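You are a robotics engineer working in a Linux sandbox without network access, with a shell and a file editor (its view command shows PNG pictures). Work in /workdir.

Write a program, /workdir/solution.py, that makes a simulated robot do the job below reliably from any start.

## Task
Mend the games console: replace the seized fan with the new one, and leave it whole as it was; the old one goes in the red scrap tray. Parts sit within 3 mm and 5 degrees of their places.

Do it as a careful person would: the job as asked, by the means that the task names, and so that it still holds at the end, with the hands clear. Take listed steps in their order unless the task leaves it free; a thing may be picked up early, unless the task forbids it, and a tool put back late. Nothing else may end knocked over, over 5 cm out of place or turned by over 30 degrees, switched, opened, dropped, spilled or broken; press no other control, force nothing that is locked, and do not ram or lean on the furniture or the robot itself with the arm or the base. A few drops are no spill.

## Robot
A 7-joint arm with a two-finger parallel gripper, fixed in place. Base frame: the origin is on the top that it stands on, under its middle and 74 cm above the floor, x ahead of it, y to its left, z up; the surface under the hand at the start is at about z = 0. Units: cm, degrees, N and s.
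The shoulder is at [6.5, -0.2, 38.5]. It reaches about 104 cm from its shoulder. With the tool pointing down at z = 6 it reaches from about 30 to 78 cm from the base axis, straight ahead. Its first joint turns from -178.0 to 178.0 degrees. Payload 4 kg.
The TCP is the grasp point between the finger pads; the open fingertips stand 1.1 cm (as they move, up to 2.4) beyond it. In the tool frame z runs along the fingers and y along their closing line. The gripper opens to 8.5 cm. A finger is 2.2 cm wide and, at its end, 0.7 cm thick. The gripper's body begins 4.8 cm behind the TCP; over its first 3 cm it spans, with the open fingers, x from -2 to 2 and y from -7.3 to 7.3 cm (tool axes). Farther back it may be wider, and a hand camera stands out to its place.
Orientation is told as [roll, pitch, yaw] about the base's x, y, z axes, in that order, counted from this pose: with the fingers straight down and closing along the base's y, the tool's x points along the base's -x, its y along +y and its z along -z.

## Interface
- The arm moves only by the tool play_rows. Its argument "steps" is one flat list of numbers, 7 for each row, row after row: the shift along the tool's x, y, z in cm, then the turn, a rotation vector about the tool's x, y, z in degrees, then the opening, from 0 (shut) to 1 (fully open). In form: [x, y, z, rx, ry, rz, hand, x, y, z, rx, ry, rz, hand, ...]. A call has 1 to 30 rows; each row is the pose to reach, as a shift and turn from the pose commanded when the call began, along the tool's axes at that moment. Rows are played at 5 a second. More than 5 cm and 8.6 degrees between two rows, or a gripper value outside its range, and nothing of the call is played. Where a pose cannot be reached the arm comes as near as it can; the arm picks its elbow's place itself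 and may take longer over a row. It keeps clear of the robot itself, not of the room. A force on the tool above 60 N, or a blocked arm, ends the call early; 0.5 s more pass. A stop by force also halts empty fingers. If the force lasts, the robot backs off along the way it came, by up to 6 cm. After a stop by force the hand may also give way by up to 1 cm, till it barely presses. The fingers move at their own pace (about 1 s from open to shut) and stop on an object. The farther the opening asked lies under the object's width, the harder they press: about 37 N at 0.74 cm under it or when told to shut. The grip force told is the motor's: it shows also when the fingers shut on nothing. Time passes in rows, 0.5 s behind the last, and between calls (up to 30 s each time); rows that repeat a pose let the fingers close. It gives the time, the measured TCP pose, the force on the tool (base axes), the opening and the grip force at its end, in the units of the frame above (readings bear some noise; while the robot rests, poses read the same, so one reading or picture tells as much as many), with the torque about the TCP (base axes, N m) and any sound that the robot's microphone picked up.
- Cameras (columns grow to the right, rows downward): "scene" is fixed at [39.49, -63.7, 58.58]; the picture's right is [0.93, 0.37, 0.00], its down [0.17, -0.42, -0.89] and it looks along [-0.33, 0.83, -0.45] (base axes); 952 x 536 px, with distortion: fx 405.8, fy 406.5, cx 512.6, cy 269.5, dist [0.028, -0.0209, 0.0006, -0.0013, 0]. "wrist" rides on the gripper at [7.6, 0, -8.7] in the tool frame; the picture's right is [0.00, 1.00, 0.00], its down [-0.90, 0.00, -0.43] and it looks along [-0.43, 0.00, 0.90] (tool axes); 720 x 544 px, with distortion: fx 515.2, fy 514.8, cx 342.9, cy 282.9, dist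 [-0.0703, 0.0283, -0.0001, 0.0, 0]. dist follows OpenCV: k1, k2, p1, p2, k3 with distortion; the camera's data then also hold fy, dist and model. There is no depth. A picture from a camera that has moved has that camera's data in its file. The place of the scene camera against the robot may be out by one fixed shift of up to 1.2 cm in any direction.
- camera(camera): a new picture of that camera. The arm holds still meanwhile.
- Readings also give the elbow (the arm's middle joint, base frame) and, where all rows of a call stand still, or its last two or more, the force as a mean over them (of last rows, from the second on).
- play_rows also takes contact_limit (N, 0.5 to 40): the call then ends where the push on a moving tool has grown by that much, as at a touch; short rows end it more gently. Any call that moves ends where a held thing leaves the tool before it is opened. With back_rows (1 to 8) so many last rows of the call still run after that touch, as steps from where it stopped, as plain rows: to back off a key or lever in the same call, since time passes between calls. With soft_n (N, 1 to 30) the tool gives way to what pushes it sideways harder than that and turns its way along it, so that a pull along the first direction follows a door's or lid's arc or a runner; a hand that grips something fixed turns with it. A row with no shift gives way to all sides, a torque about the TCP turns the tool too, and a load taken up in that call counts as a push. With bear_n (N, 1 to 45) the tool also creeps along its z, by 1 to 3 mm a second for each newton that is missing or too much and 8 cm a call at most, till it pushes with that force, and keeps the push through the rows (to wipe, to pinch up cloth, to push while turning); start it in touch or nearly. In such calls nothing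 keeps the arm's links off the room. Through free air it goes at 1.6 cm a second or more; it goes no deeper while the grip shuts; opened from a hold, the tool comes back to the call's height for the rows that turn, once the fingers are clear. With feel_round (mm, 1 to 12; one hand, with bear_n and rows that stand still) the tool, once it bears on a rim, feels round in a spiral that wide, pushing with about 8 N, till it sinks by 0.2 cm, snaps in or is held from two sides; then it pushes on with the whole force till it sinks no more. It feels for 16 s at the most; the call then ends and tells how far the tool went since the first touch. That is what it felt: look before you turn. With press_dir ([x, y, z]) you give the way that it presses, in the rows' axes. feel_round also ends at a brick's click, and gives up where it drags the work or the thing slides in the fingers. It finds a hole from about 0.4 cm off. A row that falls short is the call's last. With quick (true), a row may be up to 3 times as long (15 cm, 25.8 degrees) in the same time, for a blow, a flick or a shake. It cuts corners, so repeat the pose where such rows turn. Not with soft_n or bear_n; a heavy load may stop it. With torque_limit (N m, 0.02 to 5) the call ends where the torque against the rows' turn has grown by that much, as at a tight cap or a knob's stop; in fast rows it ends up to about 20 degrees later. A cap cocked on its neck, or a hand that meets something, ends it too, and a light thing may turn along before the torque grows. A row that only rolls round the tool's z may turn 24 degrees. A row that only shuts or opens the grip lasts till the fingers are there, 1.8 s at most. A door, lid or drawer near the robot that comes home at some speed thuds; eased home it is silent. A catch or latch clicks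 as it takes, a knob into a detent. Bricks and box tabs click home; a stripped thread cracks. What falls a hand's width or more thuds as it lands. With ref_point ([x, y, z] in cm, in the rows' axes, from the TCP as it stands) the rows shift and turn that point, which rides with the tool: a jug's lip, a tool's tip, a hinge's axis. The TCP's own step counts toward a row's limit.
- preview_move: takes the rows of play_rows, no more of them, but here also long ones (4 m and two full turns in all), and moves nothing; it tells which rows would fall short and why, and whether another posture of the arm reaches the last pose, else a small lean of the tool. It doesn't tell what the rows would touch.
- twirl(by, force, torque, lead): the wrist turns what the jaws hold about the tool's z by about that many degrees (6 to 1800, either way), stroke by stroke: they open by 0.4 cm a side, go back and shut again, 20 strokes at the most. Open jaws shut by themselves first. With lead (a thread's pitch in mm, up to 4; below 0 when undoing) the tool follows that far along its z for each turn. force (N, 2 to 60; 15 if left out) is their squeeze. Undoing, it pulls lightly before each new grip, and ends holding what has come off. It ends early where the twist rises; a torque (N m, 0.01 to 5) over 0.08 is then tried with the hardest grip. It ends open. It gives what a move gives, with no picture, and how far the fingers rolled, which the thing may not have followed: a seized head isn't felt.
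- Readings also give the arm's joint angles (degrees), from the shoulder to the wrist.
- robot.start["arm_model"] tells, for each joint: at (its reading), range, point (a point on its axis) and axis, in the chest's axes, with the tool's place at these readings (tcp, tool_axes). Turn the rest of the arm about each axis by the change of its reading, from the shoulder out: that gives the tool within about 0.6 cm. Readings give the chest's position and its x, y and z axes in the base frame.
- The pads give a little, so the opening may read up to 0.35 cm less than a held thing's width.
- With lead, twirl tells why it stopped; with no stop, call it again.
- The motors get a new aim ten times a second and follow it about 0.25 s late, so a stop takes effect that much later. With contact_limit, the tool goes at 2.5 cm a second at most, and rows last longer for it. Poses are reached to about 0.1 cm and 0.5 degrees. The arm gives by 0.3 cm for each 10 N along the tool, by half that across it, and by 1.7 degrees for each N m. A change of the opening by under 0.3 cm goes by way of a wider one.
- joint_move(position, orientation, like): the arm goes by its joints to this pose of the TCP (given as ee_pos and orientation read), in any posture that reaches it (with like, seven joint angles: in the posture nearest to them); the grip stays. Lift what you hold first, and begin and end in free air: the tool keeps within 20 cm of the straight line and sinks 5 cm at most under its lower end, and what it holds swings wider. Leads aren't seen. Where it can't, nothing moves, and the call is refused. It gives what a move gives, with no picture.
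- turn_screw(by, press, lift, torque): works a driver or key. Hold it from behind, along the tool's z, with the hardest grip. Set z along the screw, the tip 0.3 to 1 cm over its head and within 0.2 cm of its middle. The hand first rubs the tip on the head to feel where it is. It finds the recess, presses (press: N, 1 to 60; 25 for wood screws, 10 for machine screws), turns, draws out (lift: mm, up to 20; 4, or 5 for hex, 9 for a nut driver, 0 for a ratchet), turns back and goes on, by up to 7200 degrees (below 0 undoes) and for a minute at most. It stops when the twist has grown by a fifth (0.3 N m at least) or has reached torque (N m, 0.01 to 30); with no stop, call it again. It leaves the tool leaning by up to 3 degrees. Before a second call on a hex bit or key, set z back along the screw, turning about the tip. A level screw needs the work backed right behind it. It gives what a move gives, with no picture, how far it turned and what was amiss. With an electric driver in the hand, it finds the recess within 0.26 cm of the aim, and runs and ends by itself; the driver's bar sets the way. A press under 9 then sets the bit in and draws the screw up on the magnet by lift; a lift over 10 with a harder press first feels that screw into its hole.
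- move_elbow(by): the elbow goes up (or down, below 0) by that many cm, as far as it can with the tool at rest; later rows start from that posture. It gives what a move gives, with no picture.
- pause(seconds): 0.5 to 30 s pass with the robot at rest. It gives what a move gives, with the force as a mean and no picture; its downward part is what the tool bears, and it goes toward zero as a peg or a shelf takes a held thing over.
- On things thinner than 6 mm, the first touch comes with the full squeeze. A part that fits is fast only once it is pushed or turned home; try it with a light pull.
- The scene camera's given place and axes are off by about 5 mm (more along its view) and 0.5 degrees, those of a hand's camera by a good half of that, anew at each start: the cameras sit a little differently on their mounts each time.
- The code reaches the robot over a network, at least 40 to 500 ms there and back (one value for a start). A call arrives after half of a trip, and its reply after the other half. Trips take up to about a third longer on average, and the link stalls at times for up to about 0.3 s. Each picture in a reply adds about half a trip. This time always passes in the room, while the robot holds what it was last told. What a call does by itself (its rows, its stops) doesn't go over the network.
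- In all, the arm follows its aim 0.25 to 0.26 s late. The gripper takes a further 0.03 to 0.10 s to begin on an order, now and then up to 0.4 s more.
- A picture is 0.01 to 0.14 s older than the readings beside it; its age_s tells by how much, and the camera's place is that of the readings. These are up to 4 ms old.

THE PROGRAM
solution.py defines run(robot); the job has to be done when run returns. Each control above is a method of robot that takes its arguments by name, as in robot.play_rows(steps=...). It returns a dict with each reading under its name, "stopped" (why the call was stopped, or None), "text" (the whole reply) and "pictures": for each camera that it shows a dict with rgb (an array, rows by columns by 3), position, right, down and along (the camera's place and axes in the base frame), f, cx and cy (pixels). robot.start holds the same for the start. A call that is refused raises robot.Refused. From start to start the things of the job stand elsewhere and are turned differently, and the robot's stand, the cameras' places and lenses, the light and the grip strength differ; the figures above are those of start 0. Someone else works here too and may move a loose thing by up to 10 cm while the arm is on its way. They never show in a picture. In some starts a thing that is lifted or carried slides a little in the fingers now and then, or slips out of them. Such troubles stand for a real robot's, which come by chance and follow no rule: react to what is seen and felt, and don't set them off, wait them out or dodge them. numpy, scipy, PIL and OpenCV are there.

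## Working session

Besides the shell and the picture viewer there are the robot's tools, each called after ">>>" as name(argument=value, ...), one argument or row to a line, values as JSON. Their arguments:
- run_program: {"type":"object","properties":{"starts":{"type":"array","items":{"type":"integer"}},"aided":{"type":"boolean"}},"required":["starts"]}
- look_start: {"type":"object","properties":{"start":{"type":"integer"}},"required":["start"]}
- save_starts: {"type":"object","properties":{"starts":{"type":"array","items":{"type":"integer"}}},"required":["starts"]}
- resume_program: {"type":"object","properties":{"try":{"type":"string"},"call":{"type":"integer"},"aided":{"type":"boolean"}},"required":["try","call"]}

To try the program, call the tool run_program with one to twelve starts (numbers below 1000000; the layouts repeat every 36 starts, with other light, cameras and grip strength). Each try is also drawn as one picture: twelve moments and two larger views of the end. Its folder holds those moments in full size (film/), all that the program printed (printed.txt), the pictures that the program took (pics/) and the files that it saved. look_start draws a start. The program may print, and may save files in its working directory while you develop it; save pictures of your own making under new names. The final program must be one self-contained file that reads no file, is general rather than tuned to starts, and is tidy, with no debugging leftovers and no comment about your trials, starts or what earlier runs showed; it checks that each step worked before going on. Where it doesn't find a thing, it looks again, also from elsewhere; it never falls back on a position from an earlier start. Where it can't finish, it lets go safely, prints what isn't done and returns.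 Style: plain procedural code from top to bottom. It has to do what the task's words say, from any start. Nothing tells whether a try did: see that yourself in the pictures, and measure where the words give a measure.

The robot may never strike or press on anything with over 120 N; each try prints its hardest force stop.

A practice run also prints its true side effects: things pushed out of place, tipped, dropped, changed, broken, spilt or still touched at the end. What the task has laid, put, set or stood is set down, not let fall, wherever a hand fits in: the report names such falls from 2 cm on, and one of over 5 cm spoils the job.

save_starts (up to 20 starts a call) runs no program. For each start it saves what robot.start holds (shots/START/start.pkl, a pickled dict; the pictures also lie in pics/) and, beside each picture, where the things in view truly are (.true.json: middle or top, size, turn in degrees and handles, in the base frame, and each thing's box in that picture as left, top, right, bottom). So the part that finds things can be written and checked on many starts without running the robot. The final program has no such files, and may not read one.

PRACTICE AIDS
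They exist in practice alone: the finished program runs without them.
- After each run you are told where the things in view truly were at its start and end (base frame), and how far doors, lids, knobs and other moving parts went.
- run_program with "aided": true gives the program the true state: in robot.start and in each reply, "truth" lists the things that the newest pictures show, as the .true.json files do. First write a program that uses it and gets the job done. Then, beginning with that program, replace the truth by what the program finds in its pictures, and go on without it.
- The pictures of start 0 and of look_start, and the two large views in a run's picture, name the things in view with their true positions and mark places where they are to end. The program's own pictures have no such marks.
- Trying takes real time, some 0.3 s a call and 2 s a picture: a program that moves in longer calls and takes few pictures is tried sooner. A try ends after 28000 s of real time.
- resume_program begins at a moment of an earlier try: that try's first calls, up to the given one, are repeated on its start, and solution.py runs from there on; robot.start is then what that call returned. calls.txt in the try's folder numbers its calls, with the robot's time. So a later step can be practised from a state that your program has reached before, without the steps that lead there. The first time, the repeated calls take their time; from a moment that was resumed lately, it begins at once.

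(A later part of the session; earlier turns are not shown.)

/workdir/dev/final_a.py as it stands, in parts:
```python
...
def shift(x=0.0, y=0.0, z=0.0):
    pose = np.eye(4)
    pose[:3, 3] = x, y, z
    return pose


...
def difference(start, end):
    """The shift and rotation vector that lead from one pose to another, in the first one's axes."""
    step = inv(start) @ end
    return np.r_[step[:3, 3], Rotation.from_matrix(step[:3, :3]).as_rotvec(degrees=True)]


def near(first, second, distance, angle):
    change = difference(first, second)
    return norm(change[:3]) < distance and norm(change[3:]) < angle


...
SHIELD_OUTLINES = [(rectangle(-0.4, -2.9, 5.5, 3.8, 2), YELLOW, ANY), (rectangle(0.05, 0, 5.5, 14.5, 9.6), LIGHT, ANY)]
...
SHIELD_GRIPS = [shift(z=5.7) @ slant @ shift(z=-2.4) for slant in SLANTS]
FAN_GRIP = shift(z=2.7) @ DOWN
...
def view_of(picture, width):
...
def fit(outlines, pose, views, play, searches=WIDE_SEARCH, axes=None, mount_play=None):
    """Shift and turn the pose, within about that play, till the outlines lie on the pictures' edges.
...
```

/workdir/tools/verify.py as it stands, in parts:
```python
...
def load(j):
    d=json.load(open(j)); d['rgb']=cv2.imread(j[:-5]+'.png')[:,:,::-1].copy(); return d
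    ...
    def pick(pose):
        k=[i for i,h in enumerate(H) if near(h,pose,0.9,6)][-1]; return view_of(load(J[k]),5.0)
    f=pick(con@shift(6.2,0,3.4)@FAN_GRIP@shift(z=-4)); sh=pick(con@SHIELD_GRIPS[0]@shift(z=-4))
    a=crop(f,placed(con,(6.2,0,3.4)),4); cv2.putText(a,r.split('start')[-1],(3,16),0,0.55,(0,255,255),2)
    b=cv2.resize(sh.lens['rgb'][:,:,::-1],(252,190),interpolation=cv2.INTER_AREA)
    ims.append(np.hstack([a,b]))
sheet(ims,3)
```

```bash
cd /workdir && ls runs | tail -14; ls runs/032*1000*/ ; cat runs/032*1000*/calls.txt | cut -c1-140 | tail -60; cat tools/off.py
```

```text
031_start29
031_start30
032_start1000
032_start1001
032_start1002
032_start1003
032_start1004
032_start1005
032_start1006
032_start1007
032_start1008
032_start1009
032_start1010
032_start1011
calls.txt
film
film.png
pics
printed.txt
solution.py
82 153.8 s play_rows
83 154.1 s camera
84 157.9 s play_rows
85 158.2 s camera
86 159.5 s play_rows
87 161.7 s play_rows
88 163.1 s play_rows
89 164.8 s play_rows
90 168.8 s play_rows
91 169.1 s camera
92 170.4 s play_rows
93 170.7 s camera
94 171.9 s play_rows
95 172.2 s camera
96 173.5 s play_rows
97 174.9 s play_rows
98 177.3 s play_rows
99 178.7 s play_rows
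100 180.1 s play_rows
101 180.4 s camera
102 184.4 s play_rows
103 184.7 s camera
104 186.1 s play_rows
105 188.3 s play_rows
106 189.8 s play_rows
107 190.1 s camera
108 192.1 s play_rows
109 196.8 s play_rows
110 197.1 s camera
111 198.6 s play_rows
112 198.9 s camera
113 200.3 s play_rows
114 200.7 s camera
115 202.1 s play_rows
116 203.7 s play_rows
117 205.2 s play_rows
118 206.7 s play_rows
119 208.1 s play_rows
120 208.4 s camera
121 211.4 s play_rows
122 211.7 s camera
123 213.0 s play_rows
124 215.2 s play_rows
125 216.4 s play_rows
126 216.8 s camera
127 218.7 s play_rows
128 222.3 s play_rows
129 222.7 s camera
130 223.9 s play_rows
131 224.3 s camera
132 225.6 s play_rows
133 225.9 s camera
134 227.2 s play_rows
135 228.6 s play_rows
136 230.2 s play_rows
137 232.7 s play_rows
138 235.1 s play_rows
139 236.5 s play_rows
140 236.8 s camera
141 239.1 s play_rows
import sys, pickle, json, glob, numpy as np, cv2, time
np.set_printoptions(precision=2, suppress=True, linewidth=170)
for f in sorted(glob.glob('/workdir/src/[a-y]_*.py')): exec(compile(open(f).read(), f, 'exec'))
now.mount = np.eye(4); now.white = np.array([200., 200, 200], np.float32); now.held = None
def pk(f, w=8.5):
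    d = pickle.load(open(f, 'rb')); return view_of(d['pic'] if 'pic' in d else d['pictures']['wrist'], d.get('width', w))
def draw(view, pose, outlines, search=2, scale=1, im=None):
    if im is None: im = cv2.resize(view.lens['rgb'][:, :, ::-1], None, fx=scale, fy=scale, interpolation=cv2.INTER_CUBIC).copy()
    e = edges(view, pose, outlines, search); px = project(view, placed(pose, e.points))
    for p, g, f in zip(px, e.gaps, e.found):
        cv2.circle(im, tuple(((p + .5) * scale - .5).round().astype(int)), 1, (0, 255, 0) if f and abs(g) < 1.2 else (0, 0, 255), -1)
    return im
def sheet(ims, cols, out='/workdir/view/m.png', scale=1):
    ims = list(ims)
    h = max(i.shape[0] for i in ims); w = max(i.shape[1] for i in ims)
    ims = [cv2.copyMakeBorder(i, 0, h - i.shape[0], 0, w - i.shape[1], 0) for i in ims]
    while len(ims) % cols: ims.append(np.zeros_like(ims[0]))
    im = np.vstack([np.hstack(ims[i:i + cols]) for i in range(0, len(ims), cols)])
    cv2.imwrite(out, cv2.resize(im, None, fx=scale, fy=scale, interpolation=cv2.INTER_AREA))
def six(T): return np.r_[T[:3, 3], Rotation.from_matrix(T[:3, :3]).as_euler('xyz', degrees=True)]
def runviews(run):
    run = glob.glob(f'/workdir/runs/{run}')[0]; out = []
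    pngs = sorted(f for f in glob.glob(run + '/pics/*_wrist.png') if not f.split('/')[-1].startswith('000'))
    for f, png in zip(sorted(glob.glob(run + '/v*.pkl')), pngs):
        d = pickle.load(open(f, 'rb')); d['pic']['rgb'] = cv2.imread(png)[:, :, ::-1].copy()
        now.mount = np.eye(4); v = view_of(d['pic'], d['width']); v.d = d; out.append(v)
    if out: now.mount, now.white, now.console = d['mount'], d['white'], d['console']
    return out
def truth(v, name):
    t = [t for t in v.d['truth'] or [] if t['name'] == name and 'centre' in t]
    return t[0] if t else None
```

```bash
cd /workdir && python - <<'E'
s=open('tools/verify.py').read()
s=s.replace("""    f=pick(con@shift(6.2,0,3.4)@FAN_GRIP@shift(z=-4)); sh=pick(con@SHIELD_GRIPS[0]@shift(z=-4))
""","""    f=pick(con@shift(6.2,0,3.4)@FAN_GRIP@shift(z=-4))
    for k in [i for i,h in enumerate(H) if near(h,con@SHIELD_GRIPS[0]@shift(z=-4),0.9,6)][::-1]:
        sh=view_of(load(J[k]),1.8); p,share=fit(SHIELD_OUTLINES,con,[sh],(.5,.5,.3,2,2,2),(12,8,5,3,2,2))
        if share>0.6: break
    print(r.split('start')[-1],'shield picture',k,'of',len(J),'share %.2f'%share,difference(con,p))
""")
open('tools/verify.py','w').write(s)
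E
timeout 500 python tools/verify.py '032*'
```

```text
1000 shield picture 33 of 40 share 0.96 [-0.11 -0.05  0.41  0.67  0.19 -0.07]
1001 shield picture 34 of 41 share 0.96 [ 0.04  0.02  0.41  0.44  0.16 -0.39]
1002 shield picture 33 of 40 share 0.95 [ 0.02  0.06 -0.12  0.14  0.35 -0.01]
1003 shield picture 52 of 59 share 0.95 [-0.01 -0.02 -0.05  0.41  0.35  0.27]
1004 shield picture 36 of 43 share 0.95 [-0.08 -0.04  0.21  0.47  0.57  0.22]
1005 shield picture 52 of 59 share 0.95 [ 0.05 -0.01  0.15  0.26  0.46  0.09]
1006 shield picture 31 of 38 share 0.96 [-0.05  0.04  0.4   0.16  0.1   0.14]
1007 shield picture 31 of 38 share 0.96 [-0.06 -0.04  0.06  0.37  0.03  0.16]
1008 shield picture 33 of 40 share 0.96 [-0.05  0.04 -0.1   0.37  0.47  0.14]
1009 shield picture 31 of 38 share 0.96 [-0.01  0.    0.01  0.2   0.44  0.21]
1010 shield picture 33 of 40 share 0.95 [-0.03  0.05  0.11  0.09  0.03  0.2 ]
1011 shield picture 31 of 38 share 0.95 [ 0.02 -0.02 -0.13  0.08  0.53 -0.26]
```

View /workdir/view/m.png

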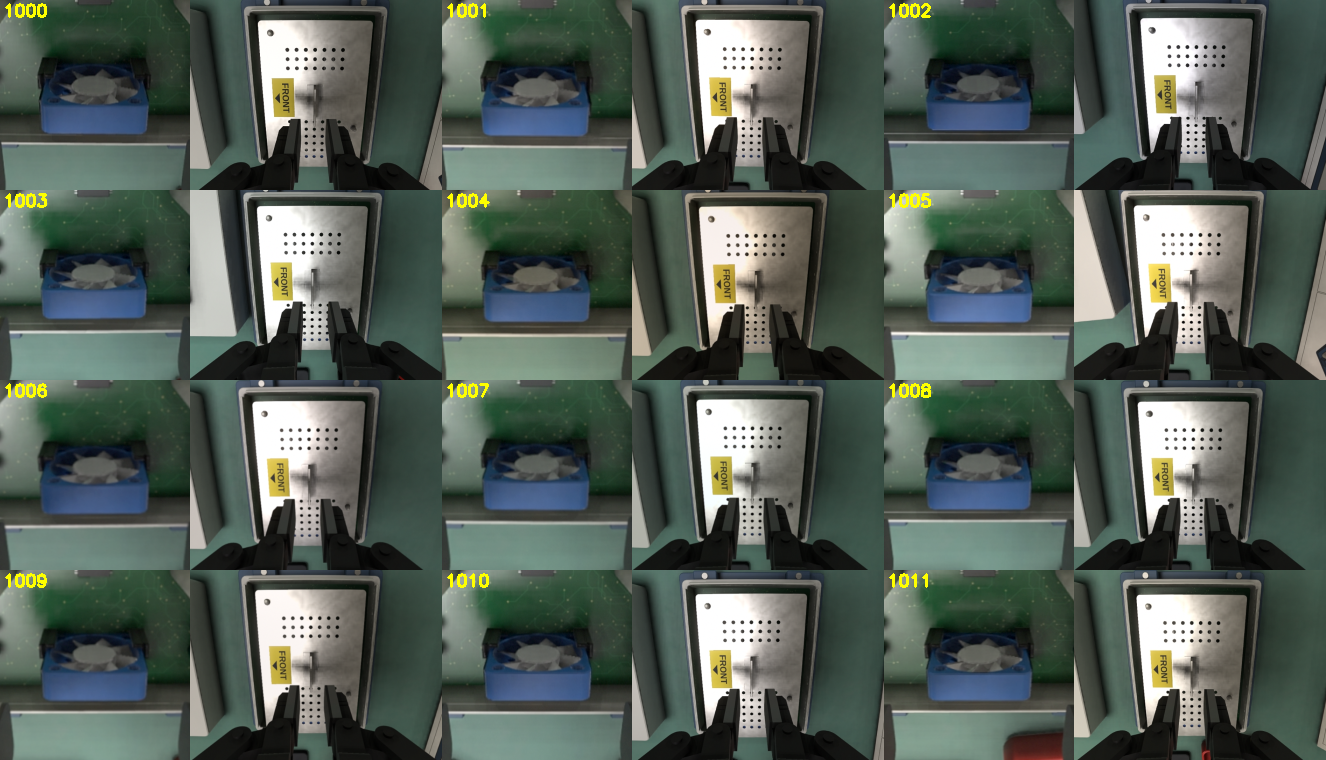

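>>> run_program(
  starts=[1012,1013,1014,1015,1016,1017,1018,1019,1020,1021,1022,1023],
)

```text
start 1012: the program ran to its end; ended at 238 s after 148 calls; force stops 0; side effects: none; picture: runs/033_start1012/film.png
truly, at the start (base frame, cm): new fan middle [9.4, 47.5, 2.0], turned -137.0 degrees; console lid middle [22.3, 58.0, 6.3], turned -90.0 degrees; red scrap tray top [31.3, 39.0, 0.4], turned -90.0 degrees; fan holder middle [18.3, 40.5, 0.9], turned -90.0 degrees; red scrap tray middle [31.3, 39.0, 1.3], turned -90.0 degrees; shaft sleeve middle [17.0, 11.5, 2.1], turned -90.0 degrees; dust washer middle [22.6, 11.5, 1.9], turned -90.0 degrees; ball top middle [28.2, 11.5, 3.0], turned -90.0 degrees
truly, at the end (base frame, cm): console lid middle [22.3, 58.0, 6.3], turned -90.0 degrees; seized fan middle [31.3, 39.2, 2.4], turned -91.0 degrees; red scrap tray top [31.3, 39.0, 0.4], turned -90.0 degrees; fan holder middle [18.3, 40.5, 0.9], turned -90.0 degrees; red scrap tray middle [31.3, 39.0, 1.3], turned -90.0 degrees; leaflet middle [50.3, 55.3, 13.3], turned -89.0 degrees
Trying again: the shield is not where it was
The console is mended and closed; the seized fan is in the tray.

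start 1013: the program ran to its end; ended at 221 s after 156 calls; force stops 0; side effects: none; picture: runs/033_start1013/film.png
truly, at the start (base frame, cm): new fan middle [21.8, 36.0, 2.0], turned 70.0 degrees; console lid middle [22.3, 63.0, 6.3], turned -90.0 degrees; red scrap tray top [31.3, 44.0, 0.4], turned -90.0 degrees; fan holder middle [18.3, 45.5, 0.9], turned -90.0 degrees; red scrap tray middle [31.3, 44.0, 1.3], turned -90.0 degrees; shaft sleeve middle [17.0, 16.5, 2.1], turned -90.0 degrees; dust washer middle [22.6, 16.5, 1.9], turned -90.0 degrees; ball top middle [28.2, 16.5, 3.0], turned -90.0 degrees
truly, at the end (base frame, cm): console lid middle [22.3, 63.0, 6.3], turned -90.0 degrees; seized fan middle [31.3, 44.2, 2.4], turned -91.0 degrees; red scrap tray top [31.3, 44.0, 0.4], turned -90.0 degrees; fan holder middle [18.3, 45.5, 0.9], turned -90.0 degrees; red scrap tray middle [31.3, 44.0, 1.3], turned -90.0 degrees; leaflet middle [50.9, 75.2, 13.3], turned -84.0 degrees
The console is mended and closed; the seized fan is in the tray.

start 1014: the program ran to its end; ended at 244 s after 162 calls; force stops 0; side effects: none; picture: runs/033_start1014/film.png
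truly, at the start (base frame, cm): new fan middle [15.4, 52.8, 2.0], turned 176.0 degrees; console lid middle [27.3, 63.0, 6.3], turned -90.0 degrees; red scrap tray top [36.3, 44.0, 0.4], turned -90.0 degrees; memory card middle [40.3, 16.5, 3.3], turned -90.0 degrees; ball top middle [33.2, 16.5, 3.0], turned -90.0 degrees; dust washer middle [27.6, 16.5, 1.9], turned -90.0 degrees; peg holder middle [27.6, 16.5, 1.2], turned -90.0 degrees; red scrap tray middle [36.3, 44.0, 1.3], turned -90.0 degrees; leaflet middle [59.2, -4.0, 13.3], turned -90.0 degrees; shaft sleeve middle [22.0, 16.5, 2.1], turned -90.0 degrees; leaflet middle [52.7, 57.1, 13.3], turned -91.0 degrees; arcade stick case middle [28.3, -4.0, 4.5], turned -90.0 degrees; fan holder middle [23.3, 45.5, 0.9], turned -90.0 degrees
truly, at the end (base frame, cm): console lid middle [27.3, 63.0, 6.3], turned -90.0 degrees; seized fan middle [36.4, 44.2, 2.4], turned -90.0 degrees; red scrap tray top [36.3, 44.0, 0.4], turned -90.0 degrees; fan holder middle [23.3, 45.5, 0.9], turned -90.0 degrees; leaflet middle [52.7, 57.1, 13.3], turned -91.0 degrees; red scrap tray middle [36.3, 44.0, 1.3], turned -90.0 degrees
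Trying again: the lid slipped out of the fingers
The console is mended and closed; the seized fan is in the tray.

start 1015: the program ran to its end; ended at 318 s after 184 calls; force stops 0; side effects: none; picture: runs/033_start1015/film.png
truly, at the start (base frame, cm): new fan middle [24.4, 53.7, 2.4], turned 123.0 degrees; console lid middle [27.3, 68.0, 6.3], turned -90.0 degrees; red scrap tray top [36.3, 49.0, 0.4], turned -90.0 degrees; fan holder middle [18.2, 52.0, 0.9], turned -122.0 degrees
truly, at the end (base frame, cm): console lid middle [27.3, 68.0, 6.3], turned -90.0 degrees; seized fan middle [36.3, 49.3, 2.4], turned -90.0 degrees; red scrap tray top [36.3, 49.0, 0.4], turned -90.0 degrees; fan holder middle [18.2, 52.0, 0.9], turned -122.0 degrees; red scrap tray middle [36.3, 49.0, 1.3], turned -90.0 degrees; leaflet middle [54.2, 74.7, 13.3], turned -93.0 degrees
Trying again: it found no way there; nothing moved
Trying again: it found no way there; nothing moved
Trying again: the shield is not where it was
The console is mended and closed; the seized fan is in the tray.

start 1016: the program ran to its end; ended at 201 s after 142 calls; force stops 0; side effects: none; picture: runs/033_start1016/film.png
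truly, at the start (base frame, cm): new fan middle [30.9, 39.7, 2.0], turned 151.0 degrees; console lid middle [27.3, 68.0, 6.3], turned -90.0 degrees; red scrap tray top [36.3, 49.0, 0.4], turned -90.0 degrees
truly, at the end (base frame, cm): console lid middle [27.3, 68.0, 6.3], turned -90.0 degrees; seized fan middle [36.3, 49.0, 2.4], turned -90.0 degrees; red scrap tray top [36.3, 49.0, 0.4], turned -90.0 degrees; leaflet middle [49.4, 77.7, 13.3], turned -95.0 degrees; fan holder middle [23.3, 50.5, 0.9], turned -90.0 degrees; red scrap tray middle [36.3, 49.0, 1.3], turned -90.0 degrees
The console is mended and closed; the seized fan is in the tray.

start 1017: the program ran to its end; ended at 229 s after 136 calls; force stops 0; side effects: none; picture: runs/033_start1017/film.png
truly, at the start (base frame, cm): new fan middle [14.1, 32.3, 2.0], turned -28.0 degrees; console lid middle [22.3, 63.0, 6.3], turned -90.0 degrees; red scrap tray top [31.3, 44.0, 0.4], turned -90.0 degrees; fan holder middle [18.3, 45.5, 0.9], turned -90.0 degrees
truly, at the end (base frame, cm): console lid middle [22.3, 63.0, 6.3], turned -90.0 degrees; seized fan middle [31.2, 44.2, 2.4], turned -90.0 degrees; red scrap tray top [31.3, 44.0, 0.4], turned -90.0 degrees; fan holder middle [18.3, 45.5, 0.9], turned -90.0 degrees; red scrap tray middle [31.3, 44.0, 1.3], turned -90.0 degrees; leaflet middle [49.5, 53.6, 13.3], turned -96.0 degrees
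The console is mended and closed; the seized fan is in the tray.

start 1018: the program ran to its end; ended at 260 s after 160 calls; force stops 0; side effects: none; picture: runs/033_start1018/film.png
truly, at the start (base frame, cm): new fan middle [10.6, 59.5, 2.0], turned 155.0 degrees; console lid middle [22.3, 63.0, 6.3], turned -90.0 degrees; red scrap tray top [31.3, 44.0, 0.4], turned -90.0 degrees; memory card middle [35.3, 16.5, 3.3], turned -90.0 degrees; red scrap tray middle [31.3, 44.0, 1.3], turned -90.0 degrees; ball top middle [28.2, 16.5, 3.0], turned -90.0 degrees; peg holder middle [22.6, 16.5, 1.2], turned -90.0 degrees; fan holder middle [18.3, 45.5, 0.9], turned -90.0 degrees
truly, at the end (base frame, cm): console lid middle [22.3, 63.0, 6.3], turned -90.0 degrees; seized fan middle [31.3, 44.2, 2.4], turned -90.0 degrees; red scrap tray top [31.3, 44.0, 0.4], turned -90.0 degrees; leaflet middle [42.6, 76.4, 13.3], turned -89.0 degrees; fan holder middle [18.3, 45.5, 0.9], turned -90.0 degrees; red scrap tray middle [31.3, 44.0, 1.3], turned -90.0 degrees
Trying again: the shield slipped out of the fingers
The console is mended and closed; the seized fan is in the tray.

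start 1019: the program ran to its end; ended at 271 s after 158 calls; force stops 0; side effects: none; picture: runs/033_start1019/film.png
truly, at the start (base frame, cm): new fan middle [13.1, 42.8, 0.6], turned -43.0 degrees; console lid middle [22.3, 68.0, 6.3], turned -90.0 degrees; red scrap tray top [31.3, 49.0, 0.4], turned -90.0 degrees; fan holder middle [19.0, 45.8, 0.9], turned -62.0 degrees; red scrap tray middle [31.3, 49.0, 1.3], turned -90.0 degrees; shaft sleeve middle [17.0, 21.5, 2.1], turned -90.0 degrees; dust washer middle [22.6, 21.5, 1.9], turned -90.0 degrees; ball top middle [28.2, 21.5, 3.0], turned -90.0 degrees; peg holder middle [22.6, 21.5, 1.2], turned -90.0 degrees
truly, at the end (base frame, cm): console lid middle [22.3, 68.0, 6.3], turned -90.0 degrees; seized fan middle [31.4, 49.2, 2.4], turned -90.0 degrees; red scrap tray top [31.3, 49.0, 0.4], turned -90.0 degrees; leaflet middle [48.1, 60.3, 13.3], turned -88.0 degrees; red scrap tray middle [31.3, 49.0, 1.3], turned -90.0 degrees; fan holder middle [19.0, 45.8, 0.9], turned -62.0 degrees
The console is mended and closed; the seized fan is in the tray.

start 1020: the program ran to its end; ended at 302 s after 168 calls; force stops 0; side effects: none; picture: runs/033_start1020/film.png
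truly, at the start (base frame, cm): new fan middle [21.6, 54.4, 2.4], turned 169.0 degrees; console lid middle [27.3, 68.0, 6.3], turned -90.0 degrees; red scrap tray top [36.3, 49.0, 0.4], turned -90.0 degrees; fan holder middle [18.2, 49.5, 0.9], turned -96.0 degrees; shaft sleeve middle [22.0, 21.5, 2.1], turned -90.0 degrees; dust washer middle [27.6, 21.5, 1.9], turned -90.0 degrees; red scrap tray middle [36.3, 49.0, 1.3], turned -90.0 degrees; peg holder middle [27.6, 21.5, 1.2], turned -90.0 degrees; ball top middle [33.2, 21.5, 3.0], turned -90.0 degrees; memory card middle [40.3, 21.5, 3.3], turned -90.0 degrees
truly, at the end (base frame, cm): console lid middle [27.3, 68.0, 6.3], turned -90.0 degrees; seized fan middle [36.4, 49.2, 2.4], turned -91.0 degrees; red scrap tray top [36.3, 49.0, 0.4], turned -90.0 degrees; red scrap tray middle [36.3, 49.0, 1.3], turned -90.0 degrees; fan holder middle [18.2, 49.5, 0.9], turned -96.0 degrees; leaflet middle [56.8, 69.6, 13.3], turned -85.0 degrees
Trying again: the shield is not where it was
The console is mended and closed; the seized fan is in the tray.

start 1021: the program ran to its end; ended at 224 s after 147 calls; force stops 0; side effects: none; picture: runs/033_start1021/film.png
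truly, at the start (base frame, cm): new fan middle [51.0, -13.1, 2.0], turned 95.0 degrees; console lid middle [73.0, -27.3, 6.3], turned 180.0 degrees; red scrap tray top [54.0, -36.3, 0.4], turned 180.0 degrees; fan holder middle [55.5, -23.3, 0.9], turned 180.0 degrees; shaft sleeve middle [26.5, -22.0, 2.1], turned -180.0 degrees
truly, at the end (base frame, cm): console lid middle [73.0, -27.3, 6.3], turned -180.0 degrees; seized fan middle [54.2, -36.3, 2.4], turned 179.0 degrees; red scrap tray top [54.0, -36.3, 0.4], turned -180.0 degrees; fan holder middle [55.5, -23.3, 0.9], turned 180.0 degrees; leaflet middle [76.2, -52.8, 13.3], turned -178.0 degrees; red scrap tray middle [54.0, -36.3, 1.3], turned -180.0 degrees
Trying again: the lid is not where it was
The console is mended and closed; the seized fan is in the tray.

start 1022: the program ran to its end; ended at 231 s after 132 calls; force stops 0; side effects: none; picture: runs/033_start1022/film.png
truly, at the start (base frame, cm): new fan middle [12.9, 59.5, 2.0], turned -27.0 degrees; console lid middle [27.3, 63.0, 6.3], turned -90.0 degrees; red scrap tray top [36.3, 44.0, 0.4], turned -90.0 degrees; red scrap tray middle [36.3, 44.0, 1.3], turned -90.0 degrees; fan holder middle [23.3, 45.5, 0.9], turned -90.0 degrees; ball top middle [33.2, 16.5, 3.0], turned -90.0 degrees; memory card middle [40.3, 16.5, 3.3], turned -90.0 degrees; dust washer middle [27.6, 16.5, 1.9], turned -90.0 degrees; peg holder middle [27.6, 16.5, 1.2], turned -90.0 degrees; shaft sleeve middle [22.0, 16.5, 2.1], turned -90.0 degrees
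truly, at the end (base frame, cm): console lid middle [27.3, 63.0, 6.3], turned -90.0 degrees; seized fan middle [36.5, 44.1, 2.4], turned -91.0 degrees; red scrap tray top [36.3, 44.0, 0.4], turned -90.0 degrees; fan holder middle [23.3, 45.5, 0.9], turned -90.0 degrees; red scrap tray middle [36.3, 44.0, 1.3], turned -90.0 degrees; leaflet middle [51.8, 75.0, 13.3], turned -73.0 degrees
The console is mended and closed; the seized fan is in the tray.

start 1023: the program ran to its end; ended at 258 s after 161 calls; force stops 0; side effects: none; picture: runs/033_start1023/film.png
truly, at the start (base frame, cm): new fan middle [17.3, 41.5, 0.6], turned -140.0 degrees; console lid middle [27.3, 63.0, 6.3], turned -90.0 degrees; red scrap tray top [36.3, 44.0, 0.4], turned -90.0 degrees; fan holder middle [23.7, 40.2, 0.9], turned -113.0 degrees; red scrap tray middle [36.3, 44.0, 1.3], turned -90.0 degrees; ball top middle [33.2, 16.5, 3.0], turned -90.0 degrees; dust washer middle [27.6, 16.5, 1.9], turned -90.0 degrees; memory card middle [40.3, 16.5, 3.3], turned -90.0 degrees; shaft sleeve middle [22.0, 16.5, 2.1], turned -90.0 degrees; peg holder middle [27.6, 16.5, 1.2], turned -90.0 degrees
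truly, at the end (base frame, cm): console lid middle [27.3, 63.0, 6.3], turned -90.0 degrees; seized fan middle [36.3, 44.2, 2.4], turned -90.0 degrees; red scrap tray top [36.3, 44.0, 0.4], turned -90.0 degrees; red scrap tray middle [36.3, 44.0, 1.3], turned -90.0 degrees; fan holder middle [23.7, 40.2, 0.9], turned -113.0 degrees; leaflet middle [57.6, 67.2, 13.3], turned -85.0 degrees
The console is mended and closed; the seized fan is in the tray.
```

```bash
cd /workdir && cat runs/033_start1015/printed.txt; cat runs/033_start1015/calls.txt | awk '{printf "%s:%s:%s  ", $1,$2,substr($4,1,6)} END{print ""}' | fold -w 200; ls runs/033_start1015/pics | wc -l; timeout 500 python tools/verify.py '033*'
```

```text
Trying again: it found no way there; nothing moved
Trying again: it found no way there; nothing moved
Trying again: the shield is not where it was
The console is mended and closed; the seized fan is in the tray.
1:2.1:play_r  2:4.1:play_r  3:5.9:play_r  4:7.1:play_r  5:8.5:play_r  6:9.6:move_e  7:10.6:play_r  8:12.4:play_r  9:14.1:play_r  10:15.4:play_r  11:16.8:move_e  12:19.2:play_r  13:20.4:move_e  14:20.7
:camera  15:22.5:move_e  16:27.3:play_r  17:27.7:camera  18:30.9:play_r  19:31.3:camera  20:34.8:play_r  21:35.1:camera  22:36.5:move_e  23:39.5:play_r  24:39.9:camera  25:41.9:move_e  26:46.5:play_r 
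 27:46.8:camera  28:48.5:move_e  29:51.8:play_r  30:52.1:camera  31:56.0:play_r  32:56.4:camera  33:60.1:play_r  34:60.5:camera  35:64.3:play_r  36:64.6:camera  37:69.1:play_r  38:69.4:camera  39:74.0
:play_r  40:74.4:camera  41:78.4:move_e  42:83.3:play_r  43:85.0:play_r  44:85.3:camera  45:86.5:play_r  46:88.9:play_r  47:90.3:play_r  48:92.0:play_r  49:95.0:play_r  50:95.3:camera  51:96.6:play_r 
 52:98.1:play_r  53:100.2:play_r  54:101.6:play_r  55:103.0:play_r  56:107.6:play_r  57:107.9:camera  58:110.1:move_e  59:114.4:play_r  60:114.7:camera  61:119.4:play_r  62:119.7:camera  63:124.1:move
_e  64:128.1:play_r  65:128.4:camera  66:129.9:play_r  67:132.2:play_r  68:133.6:play_r  69:133.9:camera  70:135.8:play_r  71:139.7:play_r  72:140.0:camera  73:141.3:play_r  74:142.7:play_r  75:144.4:
play_r  76:145.9:play_r  77:147.3:play_r  78:150.1:play_r  79:150.4:camera  80:151.8:play_r  81:154.0:play_r  82:155.2:play_r  83:155.5:camera  84:157.6:play_r  85:162.2:play_r  86:162.5:camera  87:16
3.9:play_r  88:165.4:play_r  89:167.0:play_r  90:168.6:play_r  91:170.0:play_r  92:173.3:play_r  93:174.3:play_r  94:176.6:play_r  95:177.8:play_r  96:179.4:play_r  97:182.6:play_r  98:182.9:camera  9
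9:184.3:play_r  100:184.7:camera  101:185.9:play_r  102:187.3:play_r  103:189.1:play_r  104:190.7:play_r  105:192.2:play_r  106:194.4:play_r  107:194.8:camera  108:199.7:play_r  109:200.1:camera  110:
201.4:play_r  111:203.6:play_r  112:204.8:play_r  113:206.5:play_r  114:211.5:play_r  115:212.8:play_r  116:213.1:camera  117:214.5:play_r  118:214.8:camera  119:216.1:play_r  120:216.4:camera  121:21
7.7:play_r  122:219.4:play_r  123:221.3:play_r  124:224.1:play_r  125:226.0:play_r  126:227.6:play_r  127:228.0:camera  128:231.8:play_r  129:232.1:camera  130:235.3:play_r  131:235.6:camera  132:240.
0:play_r  133:240.4:camera  134:242.7:move_e  135:244.9:play_r  136:245.2:camera  137:248.7:play_r  138:249.0:camera  139:252.6:play_r  140:253.0:camera  141:257.6:play_r  142:257.9:camera  143:262.1:
play_r  144:262.4:camera  145:263.8:play_r  146:266.1:play_r  147:267.5:play_r  148:267.8:camera  149:269.8:play_r  150:274.7:play_r  151:275.0:camera  152:276.3:play_r  153:276.6:camera  154:278.1:pl
ay_r  155:278.4:camera  156:279.8:play_r  157:281.2:play_r  158:282.8:play_r  159:284.4:play_r  160:286.0:play_r  161:286.4:camera  162:289.4:play_r  163:289.9:camera  164:291.2:play_r  165:293.6:play
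_r  166:295.0:play_r  167:295.4:camera  168:297.2:play_r  169:301.1:play_r  170:301.5:camera  171:302.8:play_r  172:303.1:camera  173:304.4:play_r  174:304.9:camera  175:306.1:play_r  176:307.7:play_r
  177:309.1:play_r  178:311.6:play_r  179:314.0:play_r  180:315.4:play_r  181:315.8:camera  182:318.0:play_r  
104
1012 shield picture 38 of 45 share 0.96 [-0.08  0.03 -0.04 -0.16 -0.18 -0.32]
1013 shield picture 36 of 43 share 0.94 [0.03 0.04 0.35 0.44 0.11 0.08]
1014 shield picture 40 of 47 share 0.95 [-0.09 -0.01 -0.    0.27  0.24 -0.06]
1015 shield picture 43 of 50 share 0.95 [-0.1   0.06 -0.1   0.31  0.4  -0.22]
1016 shield picture 32 of 39 share 0.96 [-0.04 -0.03 -0.41  0.49 -0.01 -0.05]
1017 shield picture 31 of 38 share 0.96 [-0.09  0.06 -0.07 -0.06  0.14 -0.14]
1018 shield picture 41 of 48 share 0.96 [ 0.    0.05  0.29  0.1   0.28 -0.07]
1019 shield picture 36 of 43 share 0.95 [-0.01 -0.04  0.05  0.2   0.27 -0.08]
1020 shield picture 43 of 50 share 0.96 [-0.08  0.02  0.33  0.45  0.4   0.15]
1021 shield picture 38 of 45 share 0.96 [-0.04  0.05  0.27  0.11  0.11 -0.01]
1022 shield picture 31 of 38 share 0.96 [-0.05  0.04  0.46  0.44  0.38 -0.16]
1023 shield picture 36 of 43 share 0.96 [-0.01 -0.04 -0.17  0.28  0.    0.02]
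```

View /workdir/view/m.png

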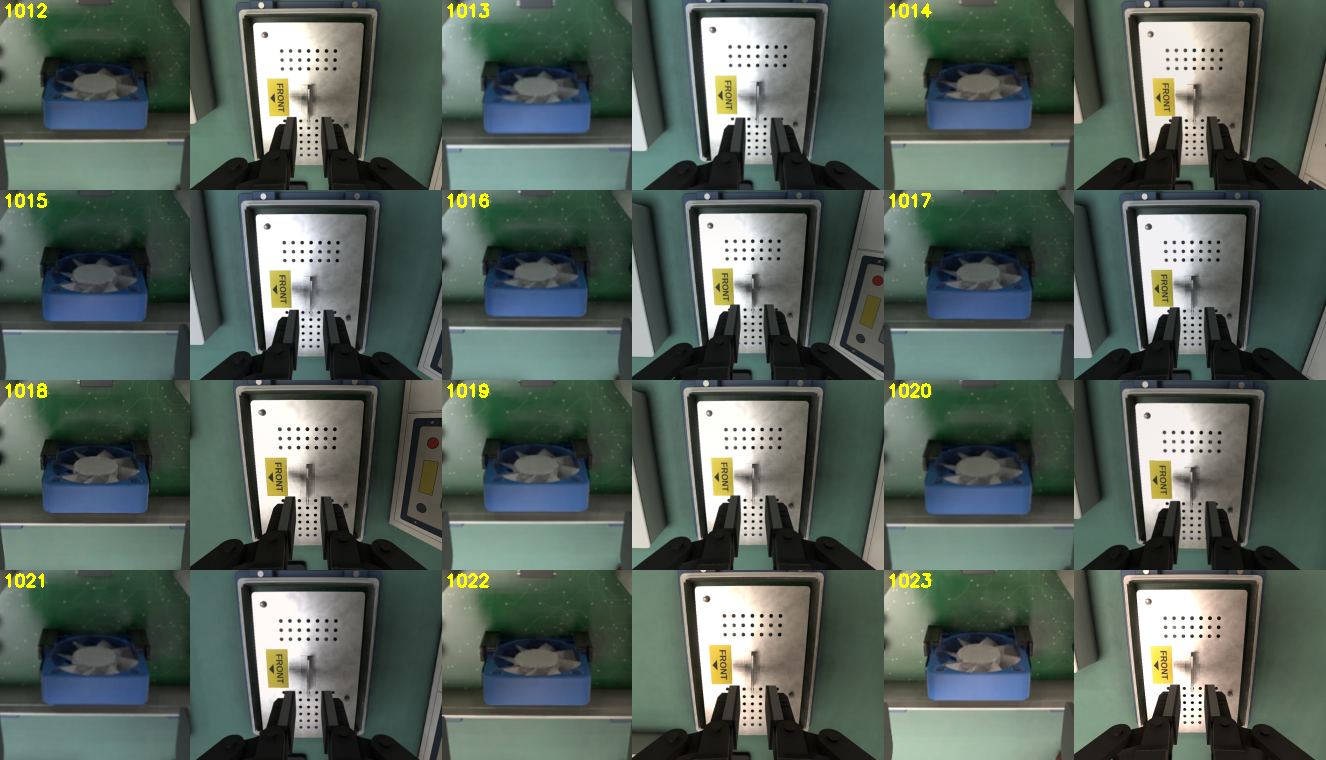

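View /workdir/runs/033_start1015/film.png

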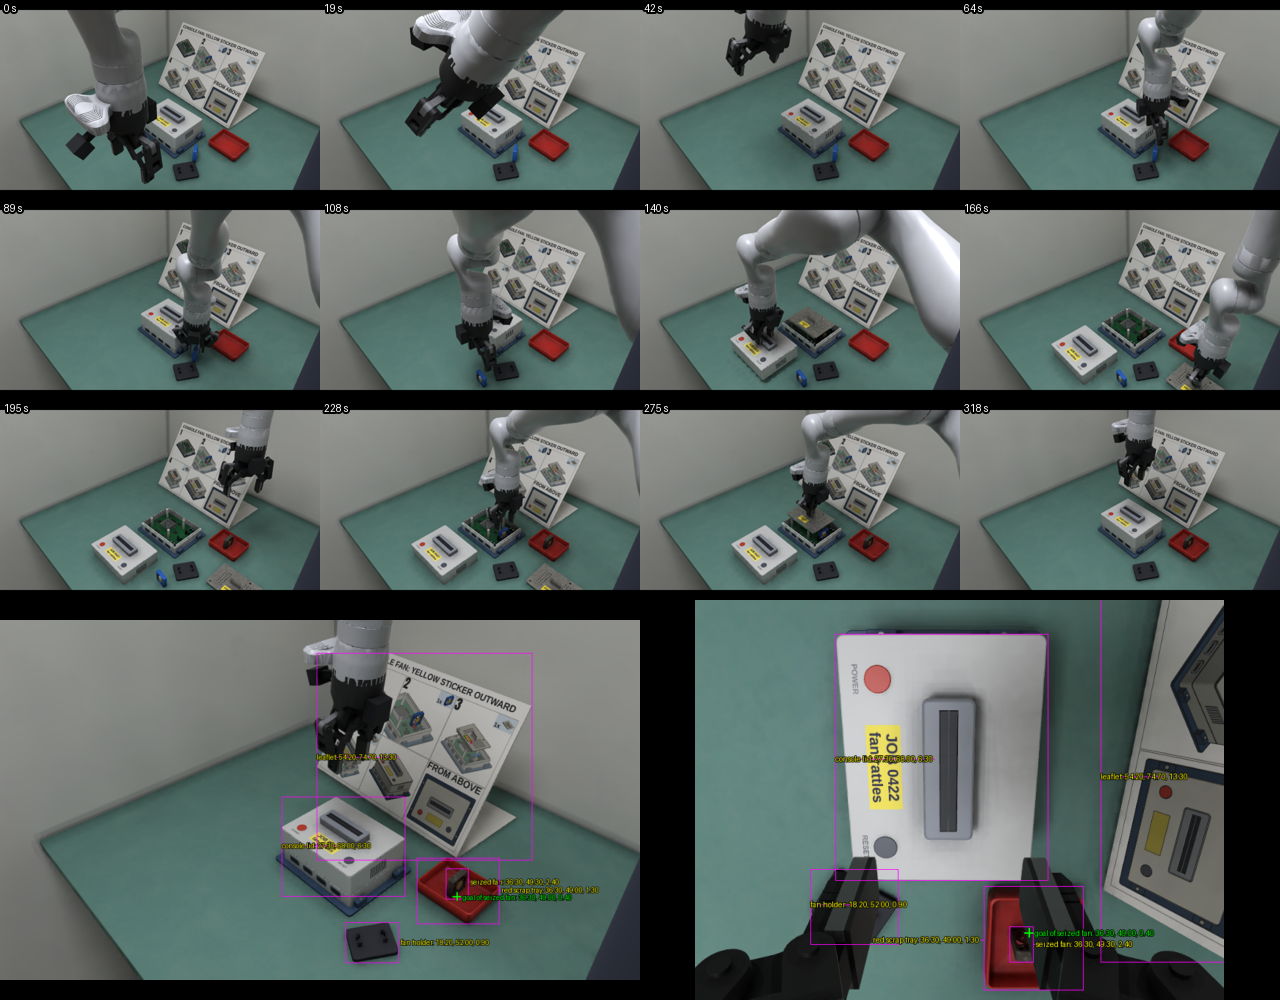

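>>> save_starts(
  starts=[1015],
)

```text
shots/1015: start.pkl, pics/000_scene.true.json, pics/000_wrist.true.json
```

```bash
cd /workdir && ls shots | tr '\n' ' '; cat build.sh; ls dev; cat src/z*.py 2>/dev/null | head -60
```

```text
0 1 10 1015 11 12 13 14 15 16 17 18 19 2 20 21 22 23 24 25 26 27 28 29 3 30 31 32 33 34 35 4 5 6 7 8 9 #!/bin/sh
cd /workdir; if [ "$1" = final ]; then cat src/[a-f]_*.py > solution.py; else cat src/[a-f]_*.py dev/debug.py $1 > solution.py; fi; python -m py_compile solution.py && python -c "import solution" && wc -l solution.py; rm -rf __pycache__
debug.py
e1.py
e2.py
e3.py
e4.py
e5.py
e6.py
e7.py
e8.py
e9.py
final_a.py
inj1.py
inj2.py
inj3.py
lib.py
r.py
resume.py
x1.py
```

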